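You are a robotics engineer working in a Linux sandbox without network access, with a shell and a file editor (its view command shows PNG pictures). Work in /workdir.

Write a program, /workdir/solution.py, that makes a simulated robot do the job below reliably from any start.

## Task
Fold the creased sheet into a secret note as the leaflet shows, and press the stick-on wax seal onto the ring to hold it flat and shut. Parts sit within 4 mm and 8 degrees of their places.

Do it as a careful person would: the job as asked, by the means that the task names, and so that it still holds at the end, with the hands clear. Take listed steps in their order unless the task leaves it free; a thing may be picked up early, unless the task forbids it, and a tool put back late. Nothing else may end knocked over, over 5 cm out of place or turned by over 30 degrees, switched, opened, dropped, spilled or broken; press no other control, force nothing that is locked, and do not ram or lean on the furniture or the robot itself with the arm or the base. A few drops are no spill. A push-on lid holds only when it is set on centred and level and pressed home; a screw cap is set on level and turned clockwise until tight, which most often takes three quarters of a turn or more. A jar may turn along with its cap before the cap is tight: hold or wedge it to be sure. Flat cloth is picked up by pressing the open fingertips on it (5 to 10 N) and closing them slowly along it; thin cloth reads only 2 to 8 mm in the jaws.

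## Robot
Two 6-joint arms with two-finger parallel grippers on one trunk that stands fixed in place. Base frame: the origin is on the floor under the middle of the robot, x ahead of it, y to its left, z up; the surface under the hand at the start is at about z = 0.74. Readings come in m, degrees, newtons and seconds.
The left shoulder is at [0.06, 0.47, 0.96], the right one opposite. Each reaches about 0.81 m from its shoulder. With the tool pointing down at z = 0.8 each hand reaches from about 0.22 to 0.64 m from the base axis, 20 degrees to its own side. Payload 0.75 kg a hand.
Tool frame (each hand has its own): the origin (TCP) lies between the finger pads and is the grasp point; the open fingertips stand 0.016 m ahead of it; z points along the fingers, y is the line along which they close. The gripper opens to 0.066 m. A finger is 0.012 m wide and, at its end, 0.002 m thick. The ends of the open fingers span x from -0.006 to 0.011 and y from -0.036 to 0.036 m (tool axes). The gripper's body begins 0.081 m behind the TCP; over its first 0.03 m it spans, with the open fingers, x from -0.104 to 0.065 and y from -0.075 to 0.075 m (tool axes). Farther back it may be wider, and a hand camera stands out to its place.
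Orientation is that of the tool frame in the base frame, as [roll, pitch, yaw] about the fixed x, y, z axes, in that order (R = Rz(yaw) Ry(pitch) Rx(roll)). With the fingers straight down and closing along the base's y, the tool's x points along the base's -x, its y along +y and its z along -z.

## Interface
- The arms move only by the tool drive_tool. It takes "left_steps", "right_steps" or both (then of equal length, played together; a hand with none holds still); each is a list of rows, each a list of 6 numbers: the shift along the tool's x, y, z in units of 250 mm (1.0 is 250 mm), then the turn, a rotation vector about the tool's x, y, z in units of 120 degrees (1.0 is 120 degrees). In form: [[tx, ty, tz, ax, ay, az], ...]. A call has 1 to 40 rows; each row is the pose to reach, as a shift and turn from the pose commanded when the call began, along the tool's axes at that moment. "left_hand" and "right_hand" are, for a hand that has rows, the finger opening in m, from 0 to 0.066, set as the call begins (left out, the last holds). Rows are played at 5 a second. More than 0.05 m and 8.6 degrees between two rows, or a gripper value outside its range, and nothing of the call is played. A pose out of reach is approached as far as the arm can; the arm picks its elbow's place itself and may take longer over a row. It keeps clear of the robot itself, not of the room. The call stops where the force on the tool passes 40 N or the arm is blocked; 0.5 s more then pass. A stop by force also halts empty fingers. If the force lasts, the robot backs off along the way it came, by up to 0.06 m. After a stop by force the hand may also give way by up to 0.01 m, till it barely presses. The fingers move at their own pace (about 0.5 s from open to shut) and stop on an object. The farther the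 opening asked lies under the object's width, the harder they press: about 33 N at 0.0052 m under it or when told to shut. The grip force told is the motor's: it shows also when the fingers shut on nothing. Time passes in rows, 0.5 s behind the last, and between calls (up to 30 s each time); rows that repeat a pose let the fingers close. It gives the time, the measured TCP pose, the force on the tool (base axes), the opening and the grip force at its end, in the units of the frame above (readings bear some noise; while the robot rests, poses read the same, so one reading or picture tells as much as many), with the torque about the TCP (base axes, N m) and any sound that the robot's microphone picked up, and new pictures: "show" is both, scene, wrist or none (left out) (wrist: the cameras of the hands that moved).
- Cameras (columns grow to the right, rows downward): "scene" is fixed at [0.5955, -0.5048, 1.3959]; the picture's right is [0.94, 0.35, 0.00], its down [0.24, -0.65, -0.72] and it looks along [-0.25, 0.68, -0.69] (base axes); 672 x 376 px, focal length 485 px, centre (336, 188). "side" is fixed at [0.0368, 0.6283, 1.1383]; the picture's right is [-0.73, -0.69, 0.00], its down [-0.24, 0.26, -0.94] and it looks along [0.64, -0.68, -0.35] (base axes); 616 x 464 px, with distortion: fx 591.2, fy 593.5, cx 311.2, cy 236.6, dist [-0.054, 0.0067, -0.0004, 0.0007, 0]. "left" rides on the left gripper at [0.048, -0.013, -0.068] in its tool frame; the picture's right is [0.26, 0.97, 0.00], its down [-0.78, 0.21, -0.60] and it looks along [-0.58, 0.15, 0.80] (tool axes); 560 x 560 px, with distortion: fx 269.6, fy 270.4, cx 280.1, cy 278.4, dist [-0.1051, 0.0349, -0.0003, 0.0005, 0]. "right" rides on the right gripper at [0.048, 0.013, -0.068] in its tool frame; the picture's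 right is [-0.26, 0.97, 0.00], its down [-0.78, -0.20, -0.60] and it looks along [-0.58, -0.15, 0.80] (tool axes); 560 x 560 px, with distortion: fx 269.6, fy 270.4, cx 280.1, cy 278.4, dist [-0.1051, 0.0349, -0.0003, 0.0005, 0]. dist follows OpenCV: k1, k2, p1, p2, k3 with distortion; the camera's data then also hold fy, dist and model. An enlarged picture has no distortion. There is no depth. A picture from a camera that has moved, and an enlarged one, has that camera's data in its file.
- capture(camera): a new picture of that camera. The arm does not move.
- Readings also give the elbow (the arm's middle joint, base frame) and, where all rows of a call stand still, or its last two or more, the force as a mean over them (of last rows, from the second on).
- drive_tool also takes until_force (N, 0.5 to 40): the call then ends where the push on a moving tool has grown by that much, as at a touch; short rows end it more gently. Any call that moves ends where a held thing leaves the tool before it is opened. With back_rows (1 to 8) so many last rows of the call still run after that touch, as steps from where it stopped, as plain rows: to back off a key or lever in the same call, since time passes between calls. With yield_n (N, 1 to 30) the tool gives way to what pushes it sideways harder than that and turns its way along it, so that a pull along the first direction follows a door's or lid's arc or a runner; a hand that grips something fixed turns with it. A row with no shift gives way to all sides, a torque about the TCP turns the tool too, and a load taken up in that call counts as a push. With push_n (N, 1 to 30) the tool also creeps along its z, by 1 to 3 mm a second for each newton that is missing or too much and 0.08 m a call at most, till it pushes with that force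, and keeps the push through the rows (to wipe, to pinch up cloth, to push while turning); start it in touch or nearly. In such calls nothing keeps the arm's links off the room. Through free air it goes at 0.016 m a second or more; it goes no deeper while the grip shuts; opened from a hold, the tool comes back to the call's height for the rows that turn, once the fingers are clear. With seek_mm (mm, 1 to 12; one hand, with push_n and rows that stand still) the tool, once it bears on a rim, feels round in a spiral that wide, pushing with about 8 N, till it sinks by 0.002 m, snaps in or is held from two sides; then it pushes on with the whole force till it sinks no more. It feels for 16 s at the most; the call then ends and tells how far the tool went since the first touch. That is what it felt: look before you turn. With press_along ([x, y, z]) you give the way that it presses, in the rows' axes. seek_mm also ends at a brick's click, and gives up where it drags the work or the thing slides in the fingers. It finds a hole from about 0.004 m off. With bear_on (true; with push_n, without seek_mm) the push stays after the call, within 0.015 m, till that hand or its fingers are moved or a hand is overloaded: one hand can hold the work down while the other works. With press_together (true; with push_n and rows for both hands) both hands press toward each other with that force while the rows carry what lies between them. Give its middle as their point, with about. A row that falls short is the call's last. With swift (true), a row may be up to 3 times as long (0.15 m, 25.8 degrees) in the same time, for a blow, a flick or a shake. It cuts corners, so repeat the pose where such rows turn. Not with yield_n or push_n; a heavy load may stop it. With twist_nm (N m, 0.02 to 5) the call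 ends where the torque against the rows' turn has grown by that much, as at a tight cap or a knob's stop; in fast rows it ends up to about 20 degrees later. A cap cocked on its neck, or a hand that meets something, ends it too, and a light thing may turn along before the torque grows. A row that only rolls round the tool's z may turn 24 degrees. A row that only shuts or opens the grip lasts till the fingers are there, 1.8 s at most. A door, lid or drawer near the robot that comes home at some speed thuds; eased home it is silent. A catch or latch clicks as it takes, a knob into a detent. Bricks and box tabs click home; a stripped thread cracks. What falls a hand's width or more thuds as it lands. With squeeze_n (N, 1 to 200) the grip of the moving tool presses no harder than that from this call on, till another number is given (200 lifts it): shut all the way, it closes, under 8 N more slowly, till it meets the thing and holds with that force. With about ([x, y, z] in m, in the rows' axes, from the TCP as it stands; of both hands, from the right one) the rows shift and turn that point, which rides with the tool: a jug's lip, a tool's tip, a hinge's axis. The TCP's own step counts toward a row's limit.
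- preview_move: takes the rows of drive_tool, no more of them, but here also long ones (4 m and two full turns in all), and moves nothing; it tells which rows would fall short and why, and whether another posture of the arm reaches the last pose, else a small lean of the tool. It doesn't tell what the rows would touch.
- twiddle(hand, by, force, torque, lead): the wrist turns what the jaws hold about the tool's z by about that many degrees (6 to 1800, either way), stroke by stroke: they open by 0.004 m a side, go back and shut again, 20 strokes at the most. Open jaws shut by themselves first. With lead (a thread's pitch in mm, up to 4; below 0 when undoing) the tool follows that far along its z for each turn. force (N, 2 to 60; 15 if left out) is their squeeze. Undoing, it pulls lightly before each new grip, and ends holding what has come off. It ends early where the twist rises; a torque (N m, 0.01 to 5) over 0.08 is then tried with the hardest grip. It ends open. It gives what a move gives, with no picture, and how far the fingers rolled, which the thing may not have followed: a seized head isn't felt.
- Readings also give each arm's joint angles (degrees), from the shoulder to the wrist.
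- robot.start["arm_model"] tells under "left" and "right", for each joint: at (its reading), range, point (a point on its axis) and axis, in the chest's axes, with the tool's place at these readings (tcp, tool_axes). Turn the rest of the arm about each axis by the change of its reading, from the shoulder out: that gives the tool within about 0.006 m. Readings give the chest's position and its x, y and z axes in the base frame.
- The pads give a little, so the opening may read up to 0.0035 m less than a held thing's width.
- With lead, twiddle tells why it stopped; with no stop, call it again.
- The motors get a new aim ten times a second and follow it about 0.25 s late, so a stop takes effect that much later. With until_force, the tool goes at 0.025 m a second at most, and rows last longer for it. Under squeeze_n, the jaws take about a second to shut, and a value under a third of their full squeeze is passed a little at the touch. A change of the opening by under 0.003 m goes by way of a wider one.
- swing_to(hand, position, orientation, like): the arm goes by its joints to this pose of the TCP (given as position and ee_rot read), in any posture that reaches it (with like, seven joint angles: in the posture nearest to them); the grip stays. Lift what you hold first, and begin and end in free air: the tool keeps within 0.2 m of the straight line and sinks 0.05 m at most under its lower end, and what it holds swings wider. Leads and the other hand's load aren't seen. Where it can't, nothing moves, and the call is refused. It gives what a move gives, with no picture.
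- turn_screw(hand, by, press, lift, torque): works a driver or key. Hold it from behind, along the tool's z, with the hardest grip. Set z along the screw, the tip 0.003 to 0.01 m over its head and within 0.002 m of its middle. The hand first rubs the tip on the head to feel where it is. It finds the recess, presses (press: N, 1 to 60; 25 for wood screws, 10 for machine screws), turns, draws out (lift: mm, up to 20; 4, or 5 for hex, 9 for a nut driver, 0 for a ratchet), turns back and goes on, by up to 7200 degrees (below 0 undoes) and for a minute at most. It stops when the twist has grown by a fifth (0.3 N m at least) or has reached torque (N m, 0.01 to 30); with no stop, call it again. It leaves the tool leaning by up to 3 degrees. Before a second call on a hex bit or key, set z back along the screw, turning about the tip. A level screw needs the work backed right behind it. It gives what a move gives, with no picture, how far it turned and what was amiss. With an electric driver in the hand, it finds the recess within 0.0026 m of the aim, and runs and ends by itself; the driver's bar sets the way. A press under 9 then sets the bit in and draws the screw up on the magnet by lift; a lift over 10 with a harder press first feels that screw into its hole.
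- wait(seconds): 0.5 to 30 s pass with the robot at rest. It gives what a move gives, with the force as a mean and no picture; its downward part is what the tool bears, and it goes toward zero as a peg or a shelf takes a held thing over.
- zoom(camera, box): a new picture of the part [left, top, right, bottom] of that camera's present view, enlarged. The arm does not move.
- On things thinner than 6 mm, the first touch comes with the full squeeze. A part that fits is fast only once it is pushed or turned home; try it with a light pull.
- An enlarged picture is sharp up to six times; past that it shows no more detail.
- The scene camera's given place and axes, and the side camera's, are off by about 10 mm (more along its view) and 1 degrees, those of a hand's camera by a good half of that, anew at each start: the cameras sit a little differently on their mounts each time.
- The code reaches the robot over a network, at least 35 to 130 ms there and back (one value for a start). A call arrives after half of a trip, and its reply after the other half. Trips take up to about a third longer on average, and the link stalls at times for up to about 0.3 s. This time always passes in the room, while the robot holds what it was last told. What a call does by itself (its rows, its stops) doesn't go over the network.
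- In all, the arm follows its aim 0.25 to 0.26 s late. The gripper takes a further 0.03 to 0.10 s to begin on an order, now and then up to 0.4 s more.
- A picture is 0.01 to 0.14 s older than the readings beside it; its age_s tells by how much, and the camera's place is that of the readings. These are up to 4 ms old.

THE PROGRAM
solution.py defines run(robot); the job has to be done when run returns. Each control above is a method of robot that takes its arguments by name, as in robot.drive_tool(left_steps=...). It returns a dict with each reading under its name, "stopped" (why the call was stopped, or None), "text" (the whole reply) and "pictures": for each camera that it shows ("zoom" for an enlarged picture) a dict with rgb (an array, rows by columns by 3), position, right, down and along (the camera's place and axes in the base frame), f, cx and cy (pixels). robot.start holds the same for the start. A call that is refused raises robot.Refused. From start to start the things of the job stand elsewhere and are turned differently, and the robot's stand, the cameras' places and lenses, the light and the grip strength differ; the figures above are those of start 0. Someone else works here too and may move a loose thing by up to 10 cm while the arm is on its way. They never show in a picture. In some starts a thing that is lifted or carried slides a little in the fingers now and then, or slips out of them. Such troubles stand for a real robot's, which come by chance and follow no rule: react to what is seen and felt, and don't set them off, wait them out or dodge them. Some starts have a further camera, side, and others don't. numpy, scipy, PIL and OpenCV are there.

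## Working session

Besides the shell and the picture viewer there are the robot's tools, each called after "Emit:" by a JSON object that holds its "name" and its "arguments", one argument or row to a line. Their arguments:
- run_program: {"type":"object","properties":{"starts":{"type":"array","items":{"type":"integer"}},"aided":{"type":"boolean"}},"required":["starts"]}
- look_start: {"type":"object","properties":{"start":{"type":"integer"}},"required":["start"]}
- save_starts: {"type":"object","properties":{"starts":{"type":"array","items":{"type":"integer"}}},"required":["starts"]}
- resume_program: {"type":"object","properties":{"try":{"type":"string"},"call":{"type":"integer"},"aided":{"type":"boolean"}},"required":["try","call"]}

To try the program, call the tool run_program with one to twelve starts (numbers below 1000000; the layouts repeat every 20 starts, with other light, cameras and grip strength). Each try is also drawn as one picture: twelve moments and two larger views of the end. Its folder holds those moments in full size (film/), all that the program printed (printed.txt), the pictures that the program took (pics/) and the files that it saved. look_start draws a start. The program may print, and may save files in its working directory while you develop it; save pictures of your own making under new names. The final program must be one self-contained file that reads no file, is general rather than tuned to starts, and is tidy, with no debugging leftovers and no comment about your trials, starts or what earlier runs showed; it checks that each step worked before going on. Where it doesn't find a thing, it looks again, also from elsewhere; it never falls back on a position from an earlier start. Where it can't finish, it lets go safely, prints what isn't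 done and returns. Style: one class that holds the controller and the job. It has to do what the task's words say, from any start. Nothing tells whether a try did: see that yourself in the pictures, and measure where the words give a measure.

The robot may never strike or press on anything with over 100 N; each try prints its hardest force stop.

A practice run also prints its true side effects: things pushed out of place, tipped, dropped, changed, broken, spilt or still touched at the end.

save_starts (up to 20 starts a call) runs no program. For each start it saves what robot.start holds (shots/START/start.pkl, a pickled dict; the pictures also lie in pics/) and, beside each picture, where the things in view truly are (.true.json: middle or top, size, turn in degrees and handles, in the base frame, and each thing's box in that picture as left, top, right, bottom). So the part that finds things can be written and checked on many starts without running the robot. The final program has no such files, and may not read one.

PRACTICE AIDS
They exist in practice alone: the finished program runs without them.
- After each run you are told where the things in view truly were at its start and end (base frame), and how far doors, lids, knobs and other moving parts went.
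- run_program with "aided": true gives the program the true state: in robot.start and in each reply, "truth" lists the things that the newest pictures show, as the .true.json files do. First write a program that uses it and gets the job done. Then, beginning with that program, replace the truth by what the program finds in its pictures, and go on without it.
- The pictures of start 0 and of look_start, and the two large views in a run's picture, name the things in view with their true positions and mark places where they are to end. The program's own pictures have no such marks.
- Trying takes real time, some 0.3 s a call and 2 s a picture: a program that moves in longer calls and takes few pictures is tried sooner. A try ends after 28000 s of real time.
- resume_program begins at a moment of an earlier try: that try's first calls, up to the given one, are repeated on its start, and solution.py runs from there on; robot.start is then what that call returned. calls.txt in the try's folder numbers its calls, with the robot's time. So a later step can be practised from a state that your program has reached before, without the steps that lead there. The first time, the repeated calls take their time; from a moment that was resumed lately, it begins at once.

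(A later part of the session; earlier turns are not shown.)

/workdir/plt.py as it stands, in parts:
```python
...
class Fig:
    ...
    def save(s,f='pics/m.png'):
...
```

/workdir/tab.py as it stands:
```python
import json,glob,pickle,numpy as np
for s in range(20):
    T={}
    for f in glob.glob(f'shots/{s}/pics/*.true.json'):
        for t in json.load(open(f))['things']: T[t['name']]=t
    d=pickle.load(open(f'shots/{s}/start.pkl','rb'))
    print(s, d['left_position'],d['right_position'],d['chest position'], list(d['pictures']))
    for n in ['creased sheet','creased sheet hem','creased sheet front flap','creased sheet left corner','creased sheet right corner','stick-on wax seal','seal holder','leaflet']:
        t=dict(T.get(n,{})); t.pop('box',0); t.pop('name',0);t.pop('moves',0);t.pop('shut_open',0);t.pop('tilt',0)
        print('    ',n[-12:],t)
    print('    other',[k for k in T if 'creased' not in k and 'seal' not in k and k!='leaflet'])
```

```bash
cd /workdir; cat an.py; echo ------; cat an2.py; echo ------; cat an3.py; echo -----; cat an4.py; echo -----; cat an5.py; cat mont.py last.sh
```

```text
import numpy as np, cv2, pickle
from scipy.spatial.transform import Rotation as Rot
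from scipy.ndimage import map_coordinates
from scipy.optimize import least_squares
np.set_printoptions(precision=2,suppress=True,linewidth=170)
def rv(v): return Rot.from_rotvec(v).as_matrix()
def rpy(a): return Rot.from_euler('xyz',a,degrees=True).as_matrix()
HL,HM,HEM,FLAP,LEG=0.1397,0.046,0.055,0.069,0.065
def panels(flap,cl,cr,hem):
    f=np.array([0,-np.cos(flap),np.sin(flap)]); h=np.array([0,np.cos(hem),np.sin(hem)]); X=np.array([1.,0,0])
    a=np.array([0,-HM,0]); b=np.array([0,HM,0])
    out=[[a-HL*X,a+HL*X,b+HL*X,b-HL*X],[b-HL*X,b+HL*X,b+HL*X+HEM*h,b-HL*X+HEM*h]]
    F=lambda x,s:a+x*X+s*f
    out.append([F(-HL,0),F(HL,0),F(HL,FLAP-LEG),F(HL-LEG,FLAP),F(LEG-HL,FLAP),F(-HL,FLAP-LEG)])
    n=np.cross(f,X)
    for s,c in ((-1,cl),(1,cr)):
        p,q=F(s*HL,FLAP-LEG),F(s*(HL-LEG),FLAP); m=(p+q)/2; d=F(s*HL,FLAP)-m
        out.append([p,q,m+d*np.cos(c)-n*np.linalg.norm(d)*np.sin(c)])
    return [np.array(p) for p in out]
def proj(P,C,Rc,X):
    q=(X-C)@Rc; z=np.maximum(q[...,2],1e-3); x=q[...,0]/z; y=q[...,1]/z; r2=np.minimum(x*x+y*y,4)
    if 'dist' in P:
        k=P['dist']; g=1+k[0]*r2+k[1]*r2*r2
        x,y=x*g+2*k[2]*x*y+k[3]*(r2+2*x*x),y*g+k[2]*(r2+2*y*y)+2*k[3]*x*y
    return np.stack([P['cx']+P['f']*x,P['cy']+P.get('fy',P['f'])*y],-1)
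def campose(P):
    U,_,V=np.linalg.svd(np.array([P['right'],P['down'],P['along']]).T); return np.array(P['position']),U@V
def fk(M,q):
    R=np.eye(3); t=np.zeros(3)
    for j in range(7):
        ax=np.array(M['axis'][j])
        if not ax.any(): continue
        Rj=rv(ax/np.linalg.norm(ax)*np.radians(q[j]-M['at'][j])); p=np.array(M['point'][j])
        t=t+R@(p-Rj@p); R=R@Rj
    return R@np.array(M['tcp'])+t+[0,0,0.96],R@np.array(M['tool_axes']).T
def samples(pan):
    X=[];D=[]
    for p in pan:
        for a,b in zip(p,np.roll(p,-1,0)):
            n=int(np.linalg.norm(b-a)/0.004)
            for t in (np.arange(n)+.5)/max(n,1): X.append(a+(b-a)*t); D.append((b-a)/np.linalg.norm(b-a))
    return np.array(X),np.array(D)
def find_edges(P,C,Rc,pan,rng,off=-0.5):
    img=P['rgb'].astype('f4'); H,W=img.shape[:2]
    X,D=samples(pan); u=proj(P,C,Rc,X); t=proj(P,C,Rc,X+D*1e-4)-u; t/=np.linalg.norm(t,axis=1,keepdims=True)+1e-12; n=t[:,::-1]*[1,-1]
    cover=np.zeros((H,W),'u1')
    for p in pan:
        ring=np.concatenate([np.linspace(a,b,12,endpoint=False) for a,b in zip(p,np.roll(p,-1,0))])
        cv2.fillPoly(cover,[np.round(np.clip(proj(P,C,Rc,ring),-3000,3000)).astype('i4')],1)
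    ok=(u>6).all(1)&(u<[W-7,H-7]).all(1)&(((X-C)@Rc[:,2])>0.03); X,u,n=X[ok],u[ok],n[ok]
    at=lambda p:cover[np.round(p[:,1]).astype(int),np.round(p[:,0]).astype(int)]
    a,b=at(u+3*n),at(u-3*n); n[a>b]*=-1; ok=a!=b; X,u,n=X[ok],u[ok],n[ok]
    s=np.arange(-rng-4,rng+4.01,0.5); pts=u[:,None]+s[None,:,None]*n[:,None]+off
    pr=cv2.remap(img,pts[...,0].astype('f4'),pts[...,1].astype('f4'),cv2.INTER_LINEAR,borderMode=cv2.BORDER_REPLICATE)
    L=(pr[...,0]+pr[...,2])/2; g=(pr[...,1]-L)/(pr[...,1]+8)
    i=np.arange(8,len(s)-8)
    drop=np.log((L[:,i-2]+10)/(L[:,i+2]+10)); good=(g[:,i+8]>0.12)&(g[:,i-8]<0.09)&(L[:,i-8]>60)&(L[:,i-8]>1.3*L[:,i+8])
    sc=np.where(good,L[:,i-2]-L[:,i+2],0); k=sc.argmax(1); r=np.arange(len(k)); ok=sc[r,k]>10; k=i[k]
    w=np.maximum(-np.diff(L,axis=1),0); idx=k[:,None]+np.arange(-4,4); ww=w[r[:,None],idx]**2
    d=(ww*(s[idx]+.25)).sum(1)/(ww.sum(1)+1e-9)
    return X[ok],(u+d[:,None]*n)[ok],n[ok]
def fitcam(P,pan,C,Rc):
    x=np.zeros(6)
    for rng in (40,25,12,6,4):
        X,u,n=find_edges(P,C+x[:3],rv(x[3:])@Rc,pan,rng)
        if len(X)<20: return None
        f=lambda x:np.r_[((proj(P,C+x[:3],rv(x[3:])@Rc,X)-u)*n).sum(1),x[:3]/0.03,x[3:]/0.1]
        o=least_squares(f,x,loss='cauchy',f_scale=rng/8,x_scale=[.01]*3+[.05]*3); x=o.x
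    res=o.fun[:-6]; k=np.abs(res)<1
    return C+x[:3],rv(x[3:])@Rc,X[k],u[k],n[k],res
def truepan(r):
    T={t['name']:t for t in r['truth']}
    g=lambda n:T['creased sheet '+n]
    d=np.array(g('right corner')['handles'][0])-g('left corner')['handles'][0]+np.array(g('right corner')['centre'])-g('left corner')['centre']
    yaw=np.arctan2(d[1],d[0]); c=np.array(T['creased sheet']['centre'])+[0,0,0.0003]
    A=np.radians([g('front flap')['now'],-g('left corner')['now'],-g('right corner')['now'],g('hem')['now']])
    return [p@rv([0,0,yaw]).T+c for p in panels(*A)]
if __name__=='__main__':
  import sys
  for run in sys.argv[1:]:
    D=pickle.load(open(f'runs/{run}/data.pkl','rb')); out=[]
    for r in D[1:]:
        h=r['hand']; P=r['pictures'][h]; C,Rc=campose(P)
        try: pan=truepan(r)
        except KeyError: continue
        o=fitcam(P,pan,C,Rc)
        if o is None: print('none'); continue
        p,R=np.array(r[h+'_position']),rpy(r[h+'_ee_rot']); dR=o[1]@Rc.T; tip=p+R@[0,0,.016]
        pf,Rf=fk(D[0]['arm_model'][h],r[h+'_joint angles'])
        print(h[0],len(o[2]),len(o[5]),'%.2f'%np.median(np.abs(o[5])),'dC',(o[0]-C)*1e3,'dR',Rot.from_matrix(dR).as_rotvec(degrees=True),'dtip',(o[0]+dR@(tip-C)-tip)*1e3,'fk',(pf-p)*1e3,np.array(r[h+'_joint angles']).round(0))
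        out.append((r,o))
    pickle.dump((D[0],out),open(f'runs/{run}/fit.pkl','wb'))
------
from an import *
import sys
J=[0,1,3,4,5,6]
def chain(M,q):
    R=np.eye(3); t=np.zeros(3); ax=[];pt=[]
    for j in J:
        a=np.array(M['axis'][j]); a/=np.linalg.norm(a); p=np.array(M['point'][j]); ax.append(R@a); pt.append(R@p+t+[0,0,.96])
        Rj=rv(a*np.radians(q[j]-M['at'][j])); t=t+R@(p-Rj@p); R=R@Rj
    return np.array(ax),np.array(pt),R@np.array(M['tcp'])+t+[0,0,0.96],R@np.array(M['tool_axes']).T
def grav(M,q):
    ax,pt,p,R=chain(M,q)
    ms=[(0.8,(pt[1]+pt[2])/2,1),(0.7,(pt[2]+pt[4])/2,2),(0.9,p+R@[-0.012,0,-0.125],5)]
    return np.array([sum(ax[j]@np.cross(c-pt[j],[0,0,-9.81*m]) for m,c,l in ms if j<=l) for j in range(6)])
if __name__=='__main__':
 for run in sys.argv[1:]:
  S,out=pickle.load(open(f'runs/{run}/fit.pkl','rb'))
  for h in ('left','right'):
    M=S['arm_model'][h]; rows=[]
    for r,o in out:
        if r['hand']!=h or np.median(np.abs(o[5]))>0.13: continue
        P=r['pictures'][h]; C,Rc=campose(P)
        if np.linalg.norm(o[0]-C)>0.05: continue
        T={t['name']:t for t in r['truth']}; T0={t['name']:t for t in S['truth']}
        q=np.array(r[h+'_joint angles']); rows.append((q,C,Rc,o[0],o[1],grav(M,q)))
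    for mode in range(4):
        def f(x):
            res=[]
            for q,C,Rc,Ct,Rt,g in rows:
                dq=np.zeros(7); dq[J]=x[:6]+(x[12:18]*g if mode in(1,3) else 0)+(x[24:30]*np.tanh(g/0.05) if mode==3 else 0)
                p0,R0=fk(M,q); p1,R1=fk(M,q+dq); dR=R1@R0.T
                Cm=p1+dR@(C-p0)+R1@x[6:9]*1e-3; Rm=dR@Rc@rv(np.radians(x[9:12]))
                if mode>=2: B=rv(np.radians(x[21:24])); s=np.array([0.06,0.47*(1 if h=='left' else -1),.96]); Cm=s+B@(Cm-s)+x[18:21]*1e-3; Rm=B@Rm
                res+=[*(Cm-Ct)*1e3,*Rot.from_matrix(Rm@Rt.T).as_rotvec()*200]
            return np.r_[res,x*0.1]
        o=least_squares(f,np.zeros(30),loss='soft_l1'); res=o.fun[:-30].reshape(-1,6)
        print(run,h,mode,len(rows),'rms',res.std(0),'\n    dq',o.x[:6],'cam',o.x[6:12],'comp',o.x[12:18] if mode in (1,3) else '','base',o.x[18:24] if mode>1 else '',o.x[24:] if mode==3 else '')
------
from an import *
from an2 import chain,J
def nominal(S,h):
    C,Rc=campose(S['pictures'][h]); p,R=np.array(S[h+'_position']),rpy(S[h+'_ee_rot']); return R.T@(C-p),R.T@Rc
def lines(g,w):
    out=[]
    for s in (1,-1):
        m=np.array([1,s,1]); o=np.array([0,s*w/2,0])
        out+=[(o+m*[g[3],0,16e-3],o+m*[g[1],0,16e-3]),(o+m*[g[1],0,16e-3],o+m*[g[2],g[0],-.03]),(o+m*[g[3],g[4],16e-3],o+m*[g[5],g[6],-.015])]
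    return out
def fedges(P,L,C,Rc,g,w,rng):
    out=[]
    for k,(a,b) in enumerate(lines(g,w)):
        t=np.linspace(.25,.8,8) if k%3==0 else np.linspace(.08,1,24)
        X=a+t[:,None]*(b-a); u=proj(P,C,Rc,X); d=proj(P,C,Rc,X+(b-a)*1e-3)-u; d/=np.linalg.norm(d,axis=1,keepdims=True); n=d[:,::-1]*[1,-1]
        inside=proj(P,C,Rc,np.array([0,np.sign(a[1])*(w/2+.003),0.0]))
        if ((u.mean(0)-inside)@n.mean(0))<0: n=-n
        s=np.arange(-rng-3,rng+3.01,.5); pts=(u[:,None]+s[None,:,None]*n[:,None]-.5).astype('f4')
        pr=cv2.remap(L,pts[...,0],pts[...,1],cv2.INTER_LINEAR,borderMode=cv2.BORDER_REPLICATE); i=np.arange(6,len(s)-6)
        sc=np.where((pr[:,i-6]<55)&(pr[:,i+6]>pr[:,i-6]*1.5+20),pr[:,i+2]-pr[:,i-2],0); kk=sc.argmax(1); r=np.arange(len(kk)); ok=(sc[r,kk]>15)&(u>3).all(1)&(u<556).all(1); kk=i[kk]
        idx=kk[:,None]+np.arange(-4,4); ww=np.maximum(np.diff(pr,axis=1),0)[r[:,None],idx]**2; dd=(ww*(s[idx]+.25)).sum(1)/(ww.sum(1)+1e-9)
        out.append((t[ok],(u+dd[:,None]*n)[ok],n[ok]))
    return out
def fres(P,C,Rc,g,w,E):
    return np.concatenate([((proj(P,C,Rc,a+t[:,None]*(b-a))-u)*n).sum(1) for (a,b),(t,u,n) in zip(lines(g,w),E)])
def mount(c,x): return c['C']+x[:3]*1e-3,c['R']@rv(np.radians(x[3:]))
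def prior(c,x):
    d=c['R'].T@x[:3]; return np.r_[d/[4,4,9],x[3:]/0.6]
if __name__=='__main__':
    cases=[]
    for s in range(20):
        S=pickle.load(open(f'shots/{s}/start.pkl','rb'))
        for h in ('left','right'):
            P=S['pictures'][h]; C,R=nominal(S,h)
            cases.append(dict(n=(s,h),P=P,L=P['rgb'].astype('f4').max(2),C=C,R=R,w=S[h+'_gripper_width'],x=np.zeros(6)))
    print(cases[0]['C']*1e3,cases[0]['R'],cases[1]['C']*1e3,cases[11]['C']*1e3,[c['P']['f'] for c in cases[::6]])
    g=np.array([.002,-.005,-.021,.006,.002,.015,.013])
    for c in cases:
        best=-1
        Lb=cv2.GaussianBlur((c['L']<45).astype('f4'),(0,0),2)
        ls=lines(g,c['w']); X=np.concatenate([a+np.linspace(.1,1,8)[:,None]*(b-a) for a,b in ls]); k=np.repeat(np.arange(6),8)
        u=proj(c['P'],c['C'],c['R'],X); ins=np.array([u[k<3].mean(0)]*24+[u[k>=3].mean(0)]*24)
        d=np.concatenate([np.tile(u[k==j][-1]-u[k==j][0],(8,1)) for j in range(6)]); n=d[:,::-1]*[1,-1]/np.linalg.norm(d,axis=1,keepdims=True); n*=np.sign(((u-ins)*n).sum(1))[:,None]
        G=np.stack(np.meshgrid(np.arange(-14,14.1,1.5),np.arange(-14,14.1,1.5),np.arange(-24,28,3)),-1).reshape(-1,3)@c['R'].T
        U=proj(c['P'],(c['C']+G*1e-3)[:,None],c['R'],X[None]).astype('f4'); rm=lambda p:cv2.remap(Lb,p[...,0].astype('f4'),p[...,1].astype('f4'),1)
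        sc=(rm(U-4*n)-rm(U+4*n)).mean(1); c['x'][:3]=G[sc.argmax()]
    for rng in (16,12,8,5,3,3,2,2):
        for c in cases: c['E']=fedges(c['P'],c['L'],*mount(c,c['x']),g,c['w'],rng)
        def f(z):
            return np.concatenate([np.r_[fres(c['P'],*mount(c,z[7+6*i:13+6*i]),z[:7]*1e-3,c['w'],c['E'])*2,prior(c,z[7+6*i:13+6*i])*.5] for i,c in enumerate(cases)])
        for it in range(4):
            N=7+6*len(cases); A=np.zeros((N,N)); b=np.zeros(N); allr=[]
            for i,c in enumerate(cases):
                fr=lambda z:fres(c['P'],*mount(c,z[7:]),z[:7]*1e-3,c['w'],c['E'])
                z=np.r_[g*1e3,c['x']]; r=fr(z); Jm=np.array([(fr(z+1e-3*e)-r)/1e-3 for e in np.eye(13)]).T; w=4/(1+(r/(rng/6))**2); allr+=list(r)
                Pm=np.array([prior(c,e) for e in np.eye(6)]).T; ix=np.r_[:7,7+6*i:13+6*i]
                Hh=Jm.T@(w[:,None]*Jm); Hh[7:,7:]+=Pm.T@Pm; bb=Jm.T@(w*r); bb[7:]+=Pm.T@Pm@c['x']
                A[np.ix_(ix,ix)]+=Hh; b[ix]+=bb
            d=-np.linalg.solve(A,b); g=g+d[:7]*1e-3
            for i,c in enumerate(cases): c['x']=c['x']+d[7+6*i:13+6*i]
        print(g*1e3,np.median(np.abs(allr)),np.sqrt(np.diag(np.linalg.inv(A))[:7]))
    for c in cases:
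        r=fres(c['P'],*mount(c,c['x']),g,c['w'],c['E'])
        if c['n'][0] in (9,12) or np.median(abs(r))>.25 or len(r)<60: print(c['n'],len(r),'%.2f'%np.median(abs(r)),c['x'])
    X=np.array([np.r_[c['R'].T@c['x'][:3],c['x'][3:]] for c in cases]); print(X.mean(0),X.std(0),abs(X).max(0))
-----
from an import *
from an2 import chain,J,grav
import sys
def ik(M,q,p,R):
    q=np.array(q,float)
    for _ in range(10):
        ax,pt,p0,R0=chain(M,q); Jm=np.vstack([np.cross(ax,p0-pt).T,ax.T]); q[J]+=np.degrees(np.linalg.solve(Jm,np.r_[p-p0,Rot.from_matrix(R@R0.T).as_rotvec()]))
    return q,Jm
if __name__=='__main__':
  from plt import Fig; F=Fig(4,6)
  for ri,run in enumerate(sys.argv[1:]):
    D=pickle.load(open(f'runs/{run}/data.pkl','rb'))
    for hi,h in enumerate(('left','right')):
        M=D[0]['arm_model'][h]; prev=None; rows=[]
        for r in D[1:]:
            if r['hand']!=h: continue
            q,Jm=ik(M,r[h+'_joint angles'],np.array(r[h+'_position']),rpy(r[h+'_ee_rot'])); qc,_=ik(M,q,*r['cmd'])
            tau=Jm.T@np.r_[r[h+'_contact_force'],r[h+'_torque']]
            if r['kind']=='go': d=qc-prev
            if r['kind']!='swing': rows.append((d[J],(q-qc)[J],tau,r['kind']=='wait'))
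            prev=qc
        d,e,tau,w=map(np.array,zip(*rows))
        for j in range(6):
            c=[(255,0,0),(0,0,255)][hi]; F.add(ri*2,j,d[~w,j],e[~w,j],c); F.add(ri*2,j,d[w,j],e[w,j],[(255,200,100),(100,200,255)][hi]); F.add(ri*2+1,j,e[:,j],tau[:,j],c)
  F.save()
-----
from an4 import *
D=pickle.load(open('runs/014_start9/data.pkl','rb')); h='left'; M=D[0]['arm_model'][h]; prev=None; n=0
for r in D[1:]:
    if r['hand']!=h: continue
    n+=1
    q,Jm=ik(M,r[h+'_joint angles'],np.array(r[h+'_position']),rpy(r[h+'_ee_rot'])); qc,_=ik(M,q,*r['cmd'])
    tau=Jm.T@np.r_[r[h+'_contact_force'],r[h+'_torque']]
    if n<22: print(r['kind'][:2],(qc-prev)[J].round(1) if r['kind']=='go' else '','e',(q-qc)[J],'tau',tau.round(1),((np.array(r[h+'_position'])-r['cmd'][0])*1e3).round(1))
    if 37<n<47: print(r['kind'][:2],q[J].round(),((np.array(r[h+'_position'])-r['cmd'][0])*1e3).round(1),Rot.from_matrix(rpy(r[h+'_ee_rot'])@r['cmd'][1].T).as_rotvec(degrees=True),r['stopped'],[l for l in r['text'].split('\n') if not any(k in l for k in ('t: ','position','ee_rot','torque','gripper_w','grasp','joint','elbow','chest','force'))])
    prev=qc
import sys
from PIL import Image, ImageDraw
def mont(files,out,cols=3,w=640):
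    ims=[Image.open(f).convert('RGB') for f in files]
    ims=[i.resize((w,int(i.height*w/i.width)),Image.LANCZOS) for i in ims]
    rows=[ims[i:i+cols] for i in range(0,len(ims),cols)]
    H=sum(max(i.height for i in r) for r in rows)
    W=Image.new('RGB',(w*cols,H)); y=0;k=0
    for r in rows:
        for j,i in enumerate(r):
            W.paste(i,(j*w,y)); ImageDraw.Draw(W).text((j*w+3,y+3),files[k].split('/')[-1][:-4],fill=(255,255,0)); k+=1
        y+=max(i.height for i in r)
    W.save(out)
if __name__=='__main__':
    mont(sys.argv[3:],'pics/m.png',int(sys.argv[1]),int(sys.argv[2]))
#!/bin/bash
# last.sh cols width pattern
d=$(ls -d runs/* | tail -1); python3 mont.py $1 $2 $(ls $d/pics/*.png | grep -v 000_ | grep -E "$3")
```

```bash
cd /workdir; cat start0/pics/000_scene.true.json 2>/dev/null | head -c 5000; ls start0/pics shots/3 shots/3/pics; python3 mont.py 2 800 start0/pics/000_scene.png start0/pics/000_side.png start0/pics/000_left.png start0/pics/000_right.png; python3 -c "
import pickle
S=pickle.load(open('shots/3/start.pkl','rb'))
print(S.keys()); print(S['arm_model']); print(S['text'])
for k,P in S['pictures'].items(): print(k,{a:b for a,b in P.items() if a!='rgb'})
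"; cat shots/3/pics/000_scene.true.json
```

```text
shots/3:
pics
start.pkl

shots/3/pics:
000_left.json
000_left.png
000_left.true.json
000_right.json
000_right.png
000_right.true.json
000_scene.json
000_scene.png
000_scene.true.json
000_side.json
000_side.png
000_side.true.json

start0/pics:
000_left.json
000_left.png
000_right.json
000_right.png
000_scene.json
000_scene.png
000_side.json
000_side.png
dict_keys(['stopped', 'text', 't', 'left_position', 'left_ee_rot', 'left_contact_force', 'left_torque', 'left_gripper_width', 'left_grasp_force', 'left_joint angles', 'left_elbow', 'right_position', 'right_ee_rot', 'right_contact_force', 'right_torque', 'right_gripper_width', 'right_grasp_force', 'right_joint angles', 'right_elbow', 'chest position', 'chest axes', 'pictures', 'arm_model'])
{'left': {'at': [41.5, 11.0, 0.0, 86.47, 0.18, 83.37, 41.24], 'range': [[-175.0, 175.0], [-104.0, 70.0], [0.0, 0.0], [2.0, 178.0], [-175.0, 175.0], [-105.0, 126.0], [-175.0, 175.0]], 'point': [[0.06, 0.47, -0.0481], [0.06, 0.47, 0.0], [0.06, 0.47, 0.0], [0.1467, 0.3933, 0.2831], [0.2952, 0.2619, 0.2571], [0.3694, 0.1962, 0.2441], [0.3681, 0.197, 0.1394]], 'axis': [[0.0, 0.0, -1.0], [0.6626, 0.749, 0.0], [0.0, 0.0, 0.0], [0.6626, 0.749, 0.0], [-0.7426, 0.657, 0.1301], [0.6623, 0.7492, -0.0031], [0.0131, -0.0075, 0.9999]], 'slides': [False, False, False, False, False, False, False], 'tcp': [0.3669, 0.1977, 0.0444], 'tool_axes': [[-0.9999, 0.0033, 0.0123], [0.0034, 1.0, 0.0074], [-0.0123, 0.0075, -0.9999]]}, 'right': {'at': [61.26, 20.58, 0.0, 63.1, -0.03, 97.16, 61.08], 'range': [[-175.0, 175.0], [-104.0, 70.0], [0.0, 0.0], [2.0, 178.0], [-175.0, 175.0], [-105.0, 126.0], [-175.0, 175.0]], 'point': [[0.06, -0.47, -0.048], [0.06, -0.47, 0.0], [0.06, -0.47, 0.0], [0.1375, -0.3287, 0.2599],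 [0.2331, -0.1544, 0.282], [0.2809, -0.0672, 0.293], [0.2802, -0.0686, 0.1882]], 'axis': [[0.0, 0.0, 1.0], [-0.8768, 0.4808, 0.0], [0.0, 0.0, 0.0], [-0.8768, 0.4808, 0.0], [0.4779, 0.8715, 0.1102], [-0.8768, 0.4808, -0.0006], [-0.0065, -0.013, -0.9999]], 'slides': [False, False, False, False, False, False, False], 'tcp': [0.2796, -0.0698, 0.0933], 'tool_axes': [[-1.0, -0.0023, 0.0057], [-0.0024, 0.9999, -0.013], [-0.0057, -0.013, -0.9999]]}}
t: 0.0
left_position: [0.3667, 0.1976, 1.0046]
left_ee_rot: [179.6, -0.7, 179.8]
left_contact_force: [-1.0, 1.5, -0.1]
left_torque: [0.03, 0.02, 0.04]
left_gripper_width: 0.0658
left_grasp_force: 0.0
left_joint angles: [41.5, 11.0, 0.0, 86.5, 0.2, 83.4, 41.2]
left_elbow: [0.1496, 0.3945, 1.2444]
right_position: [0.2796, -0.0698, 1.0531]
right_ee_rot: [-179.3, -0.3, -179.9]
right_contact_force: [0.0, 0.3, -0.2]
right_torque: [0.04, 0.01, -0.01]
right_gripper_width: 0.0662
right_grasp_force: 0.1
right_joint angles: [61.3, 20.6, 0.0, 63.1, 0.0, 97.2, 61.1]
right_elbow: [0.1391, -0.3261, 1.2194]
chest position: [-0.0, 0.0001, 0.9601]
chest axes: [[1.0, 0.0, 0.0], [0.0, 1.0, 0.0], [0.0, 0.0, 1.0]]
scene {'position': array([ 0.5094, -0.4309,  1.5783]), 'right': array([0.8693, 0.4943, 0.    ]), 'down': array([ 0.4284, -0.7535, -0.4987]), 'along': array([-0.2465,  0.4335, -0.8668]), 'f': 440.0, 'cx': 336.0, 'cy': 188.0, 'age_s': 0.05}
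right {'position': array([ 0.2327, -0.0561,  1.1206]), 'right': array([ 0.2526,  0.9675, -0.0144]), 'down': array([ 0.7796, -0.1947,  0.5953]), 'along': array([ 0.5731, -0.1617, -0.8034]), 'f': 269.6, 'cx': 280.1, 'cy': 278.4, 'fy': 270.4, 'dist': array([-0.1051,  0.0349, -0.0003,  0.0005,  0.    ]), 'model': 'radial', 'age_s': 0.027}
left {'position': array([0.3207, 0.1848, 1.0727]), 'right': array([-0.2536,  0.9673,  0.0097]), 'down': array([0.7832, 0.1994, 0.5889]), 'along': array([ 0.5678,  0.1569, -0.8081]), 'f': 269.6, 'cx': 280.1, 'cy': 278.4, 'fy': 270.4, 'dist': array([-0.1051,  0.0349, -0.0003,  0.0005,  0.    ]), 'model': 'radial', 'age_s': 0.028}
side {'position': array([ 0.2173, -0.7523,  1.1581]), 'right': array([ 0.9907, -0.1363,  0.    ]), 'down': array([-0.0441, -0.3208, -0.9461]), 'along': array([ 0.1289,  0.9373, -0.3238]), 'f': 492.5, 'cx': 311.2, 'cy': 236.6, 'fy': 494.4, 'dist': array([-0.054 ,  0.0067, -0.0004,  0.0007,  0.    ]), 'model': 'radial', 'age_s': 0.027}
{"time_s": 0.0, "things": [{"name": "creased sheet", "centre": [0.438, 0.161, 0.74], "size": [0.279, 0.092, 0.0], "yaw": -94.0, "tilt": 0, "foot_top_z": [0.74, 0.74], "box": [387, 114, 479, 218]}, {"name": "stick-on wax seal", "centre": [0.276, -0.177, 0.787], "size": [0.046, 0.046, 0.004], "yaw": -64.0, "tilt": 0, "foot_top_z": [0.785, 0.789], "box": [282, 229, 306, 251]}, {"name": "creased sheet front flap", "centre": [0.362, 0.166, 0.75], "moves": "turns", "axis": [0.06, 1.0, 0.0], "pivot": [0.392, 0.164, 0.74], "now": 17.8, "shut_open": [180.0, 0.0], "box": [377, 113, 444, 197]}, {"name": "creased sheet left corner", "centre": [0.352, 0.284, 0.751], "handles": [[0.336, 0.3, 0.749]], "moves": "turns", "axis": [0.72, 0.66, -0.22], "pivot": [0.363, 0.272, 0.751], "now": -16.0, "shut_open":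 [-180.0, 0.0], "box": [409, 100, 442, 114]}, {"name": "creased sheet right corner", "centre": [0.338, 0.049, 0.751], "handles": [[0.32, 0.035, 0.749]], "moves": "turns", "axis": [-0.63, 0.75, 0.22], "pivot": [0.35, 0.059, 0.751], "now": -16.0, "shut_open": [-180.0, 0.0], "box": [361, 158, 385, 196]}, {"name": "creased sheet hem", "centre": [0.509, 0.156, 0.749], "handles": [[0.527, 0.155, 0.756]], "moves": "turns", "axis": [-0.06, -1.0, 0.0], "pivot": [0.484, 0.158, 0.741], "now": 19.9, "shut_open": [180.0, 0.0], "box": [424, 131, 501, 227]}, {"name": "seal holder", "centre": [0.304, -0.163, 0.762], "size": [0.07, 0.073, 0.045], "yaw": -64.0, "tilt": 0, "foot_top_z": [0.74, 0.785], "box": [290, 224, 330, 267]}, {"name": "grooved post", "centre": [0.265, -0.365, 0.785], "size": [0.02, 0.02, 0.09], "yaw": 0.0, "tilt": 0, "foot_top_z": [0.74, 0.83], "box": [219, 307, 244, 334]}, {"name": "grooved post", "centre": [0.33, -0.365, 0.785], "size": [0.02, 0.02, 0.09], "yaw": 180.0, "tilt": 0, "foot_top_z": [0.74, 0.83], "box": [250, 327, 273, 353]}, {"name": "leaflet", "centre": [0.687, -0.059, 0.873], "size": [0.42, 0.193, 0.265], "yaw": -88.0, "tilt": 0, "foot_top_z": [0.74, 1.005], "box": [422, 154, 637, 376]}]}
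```

View /workdir/pics/m.png

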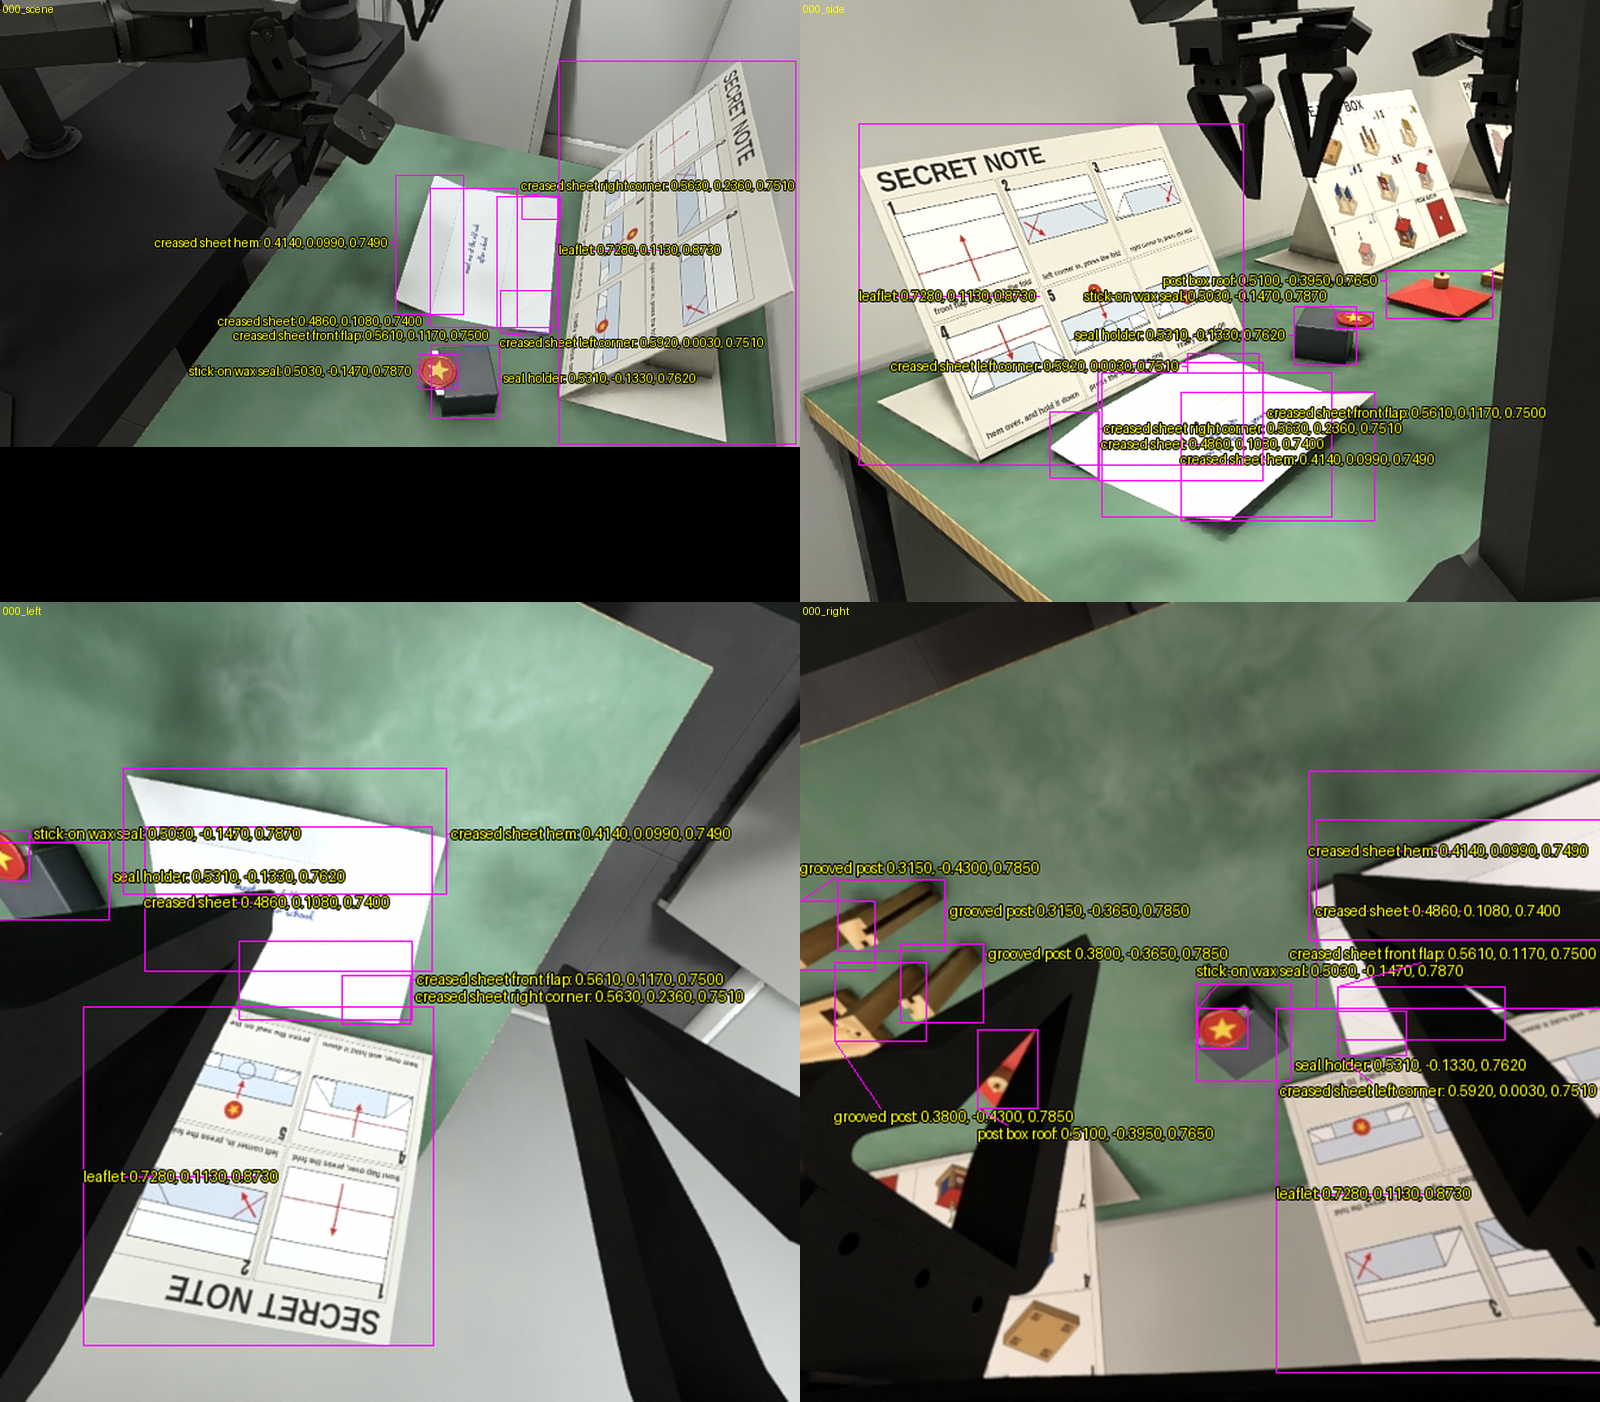

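```bash
cd /workdir; ls pics runs; ls runs/001*/pics runs/008*/pics | head -60; python3 tab.py 2>/dev/null | head -30
```

```text
pics:
m.png

runs:
002_start1
003_start7
004_start7
005_start7
006_start9
007_start1
008_start9
009_start9
010_start9
011_start9
012_start9
013_start12
013_start9
014_start7
014_start9
runs/008_start9/pics:
000_left.json
000_left.png
000_right.json
000_right.png
000_scene.json
000_scene.png
000_side.json
000_side.png
005_right.json
005_right.png
005_scene.json
005_scene.png
006_right.json
006_right.png
006_scene.json
006_scene.png
013_side.json
013_side.png
014_right.json
014_right.png
014_scene.json
014_scene.png
036_side.json
036_side.png
0 [0.3598, 0.2123, 1.0435] [0.3277, -0.1308, 0.9889] [-0.0001, 0.0003, 0.9602] ['scene', 'right', 'left', 'side']
     reased sheet {'centre': [0.486, 0.108, 0.74], 'size': [0.279, 0.092, 0.0], 'yaw': 97.0, 'foot_top_z': [0.74, 0.74]}
     ed sheet hem {'centre': [0.414, 0.099, 0.749], 'handles': [[0.397, 0.097, 0.756]], 'axis': [-0.12, 0.99, 0.0], 'pivot': [0.44, 0.103, 0.741], 'now': 19.9}
     t front flap {'centre': [0.561, 0.117, 0.75], 'axis': [0.12, -0.99, 0.0], 'pivot': [0.531, 0.114, 0.74], 'now': 17.8}
      left corner {'centre': [0.592, 0.003, 0.751], 'handles': [[0.611, -0.011, 0.749]], 'axis': [-0.58, -0.78, -0.22], 'pivot': [0.579, 0.012, 0.751], 'now': -16.0}
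     right corner {'centre': [0.563, 0.236, 0.751], 'handles': [[0.578, 0.254, 0.749]], 'axis': [0.75, -0.62, 0.22], 'pivot': [0.553, 0.224, 0.751], 'now': -16.0}
     -on wax seal {'centre': [0.503, -0.147, 0.787], 'size': [0.046, 0.046, 0.004], 'yaw': -65.0, 'foot_top_z': [0.785, 0.789]}
     seal holder {'centre': [0.531, -0.133, 0.762], 'size': [0.07, 0.073, 0.045], 'yaw': -65.0, 'foot_top_z': [0.74, 0.785]}
     leaflet {'centre': [0.728, 0.113, 0.873], 'size': [0.42, 0.193, 0.265], 'yaw': -86.0, 'foot_top_z': [0.74, 1.005]}
    other ['grooved post', 'post box roof']
1 [0.3367, 0.1047, 0.986] [0.3075, -0.1741, 1.063] [0.0, -0.0001, 0.96] ['scene', 'right', 'left', 'side']
     reased sheet {'centre': [0.404, 0.055, 0.74], 'size': [0.279, 0.092, 0.0], 'yaw': -58.0, 'foot_top_z': [0.74, 0.74]}
     ed sheet hem {'centre': [0.465, 0.093, 0.749], 'handles': [[0.48, 0.102, 0.756]], 'axis': [0.53, -0.85, 0.0], 'pivot': [0.443, 0.079, 0.741], 'now': 19.9}
     t front flap {'centre': [0.34, 0.015, 0.75], 'axis': [-0.53, 0.85, 0.0], 'pivot': [0.365, 0.031, 0.74], 'now': 17.8}
      left corner {'centre': [0.263, 0.105, 0.751], 'handles': [[0.241, 0.11, 0.749]], 'axis': [0.2, 0.96, -0.22], 'pivot': [0.278, 0.102, 0.751], 'now': -16.0}
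     right corner {'centre': [0.388, -0.094, 0.751], 'handles': [[0.382, -0.116, 0.749]], 'axis': [-0.95, 0.24, 0.22], 'pivot': [0.392, -0.079, 0.751], 'now': -16.0}
     -on wax seal {'centre': [0.388, -0.222, 0.787], 'size': [0.046, 0.046, 0.004], 'yaw': -105.0, 'foot_top_z': [0.785, 0.789]}
     seal holder {'centre': [0.418, -0.23, 0.762], 'size': [0.07, 0.073, 0.045], 'yaw': -105.0, 'foot_top_z': [0.74, 0.785]}
     leaflet {'centre': [0.681, -0.048, 0.873], 'size': [0.42, 0.193, 0.265], 'yaw': -98.0, 'foot_top_z': [0.74, 1.005]}
    other ['grooved post']
2 [0.4167, 0.2024, 0.9761] [0.3287, -0.1273, 1.0299] [0.0001, 0.0, 0.96] ['scene', 'right', 'left', 'side']
     reased sheet {'centre': [0.408, 0.105, 0.74], 'size': [0.279, 0.092, 0.0], 'yaw': -143.0, 'foot_top_z': [0.74, 0.74]}
     ed sheet hem {'centre': [0.451, 0.048, 0.749], 'handles': [[0.461, 0.033, 0.756]], 'axis': [-0.8, -0.6, 0.0], 'pivot': [0.435, 0.068, 0.741], 'now': 19.9}
     t front flap {'centre': [0.363, 0.166, 0.75], 'axis': [0.8, 0.6, 0.0], 'pivot': [0.381, 0.142, 0.74], 'now': 17.8}
      left corner {'centre': [0.447, 0.25, 0.751], 'handles': [[0.449, 0.273, 0.749]], 'axis': [0.97, -0.12, -0.22], 'pivot': [0.445, 0.234, 0.751], 'now': -16.0}
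     right corner {'centre': [0.258, 0.11, 0.751], 'handles': [[0.236, 0.114, 0.749]], 'axis': [0.17, 0.96, 0.22], 'pivot': [0.274, 0.107, 0.751], 'now': -16.0}
     -on wax seal {'centre': [0.411, -0.096, 0.787], 'size': [0.046, 0.046, 0.004], 'yaw': -121.0, 'foot_top_z': [0.785, 0.789]}
     seal holder {'centre': [0.438, -0.113, 0.762], 'size': [0.07, 0.073, 0.045], 'yaw': -121.0, 'foot_top_z': [0.74, 0.785]}
     leaflet {'centre': [0.755, 0.173, 0.873], 'size': [0.42, 0.193, 0.265], 'yaw': -92.0, 'foot_top_z': [0.74, 1.005]}
    other ['grooved post', 'post box roof']ls: cannot access 'runs/001*/pics': No such file or directory
```

```bash
cd /workdir; python3 -c "
from PIL import Image
a=Image.open('shots/0/pics/000_side.png').crop((30,80,360,370)).resize((1155,1015),Image.LANCZOS); a.save('pics/m.png')"; ls runs/002_start1/pics runs/003_start7/pics runs/012_start9/pics| grep png | head -40
```

```text
000_left.png
000_right.png
000_scene.png
000_side.png
001_zoom.png
002_zoom.png
003_zoom.png
004_zoom.png
005_zoom.png
006_zoom.png
007_zoom.png
000_left.png
000_right.png
000_scene.png
000_side.png
017_right.png
017_scene.png
019_right.png
026_right.png
033_right.png
040_right.png
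047_right.png
054_right.png
061_right.png
068_right.png
075_right.png
081_right.png
088_right.png
```

View /workdir/pics/m.png

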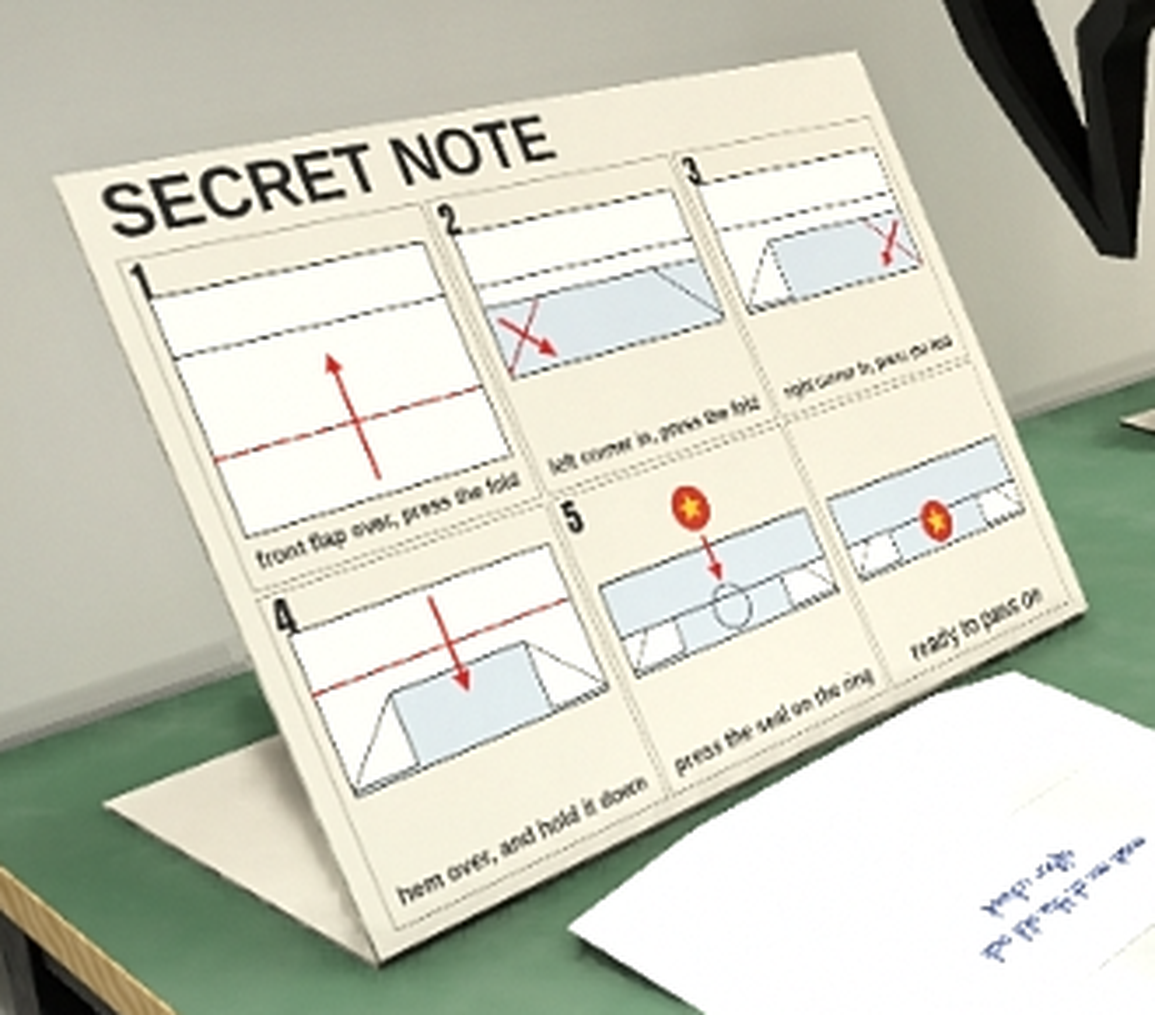

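```bash
cd /workdir; python3 mont.py 3 520 runs/012_start9/pics/017_right.png runs/012_start9/pics/017_scene.png runs/012_start9/pics/088_right.png runs/008_start9/pics/036_side.png runs/008_start9/pics/013_side.png runs/012_start9/pics/054_right.png; cp pics/m.png pics/m1.png; cat top.py; ls runs/012_start9 runs/012_start9/film
```

```text
import pickle,numpy as np,cv2
def proj(P,X):
    q=X-np.array(P['position']); z=q@np.array(P['along']); x=q@np.array(P['right'])/z; y=q@np.array(P['down'])/z
    r2=x*x+y*y; ok=(z>0.02)&(r2<3)
    if 'dist' in P:
        k=P['dist']; g=1+k[0]*r2+k[1]*r2*r2; x,y=x*g,y*g
    return np.where(ok,P['cx']+P['f']*x,-9),np.where(ok,P['cy']+P.get('fy',P['f'])*y,-9)
xs=np.arange(0.85,0.05,-0.004); ys=np.arange(0.6,-0.4,-0.004)
G=np.stack([*np.meshgrid(xs,ys,indexing='ij'),np.full((len(xs),len(ys)),0.74)],-1)
ims=[]
for s in range(20):
    d=pickle.load(open(f'shots/{s}/start.pkl','rb')); acc=None
    for c in ('left','scene','side','right'):
        P=d['pictures'][c]; u,v=proj(P,G)
        im=cv2.remap(np.ascontiguousarray(P['rgb']),u.astype('f4'),v.astype('f4'),cv2.INTER_LINEAR).astype(int)
        sc=np.where(im.sum(-1)>0,1,0)+2*((im[...,1]>im[...,0]*1.15)&(im[...,1]>im[...,2]*1.1)&(im[...,1]>40))
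        if acc is None: acc,best=im,sc
        else: m=sc>best; acc[m]=im[m]; best=np.maximum(best,sc)
    acc=acc.astype('u1')
    for x in np.arange(0.2,0.81,0.2): acc[int(round((0.85-x)/0.004)),::3]=(255,255,0)
    for y in np.arange(-0.2,0.41,0.2): acc[::3,int(round((0.6-y)/0.004))]=(255,255,0)
    cv2.putText(acc,str(s),(3,15),0,0.5,(255,0,0),1); ims.append(acc)
cv2.imwrite('pics/m.png',np.vstack([np.hstack(ims[i:i+5]) for i in range(0,20,5)])[...,::-1])
runs/012_start9:
calls.txt
film
film.png
pics
printed.txt
solution.py

runs/012_start9/film:
00_18s.png
01_25s.png
02_37s.png
03_50s.png
04_63s.png
05_76s.png
06_89s.png
07_103s.png
08_117s.png
09_134s.png
10_151s.png
11_167s.png
```

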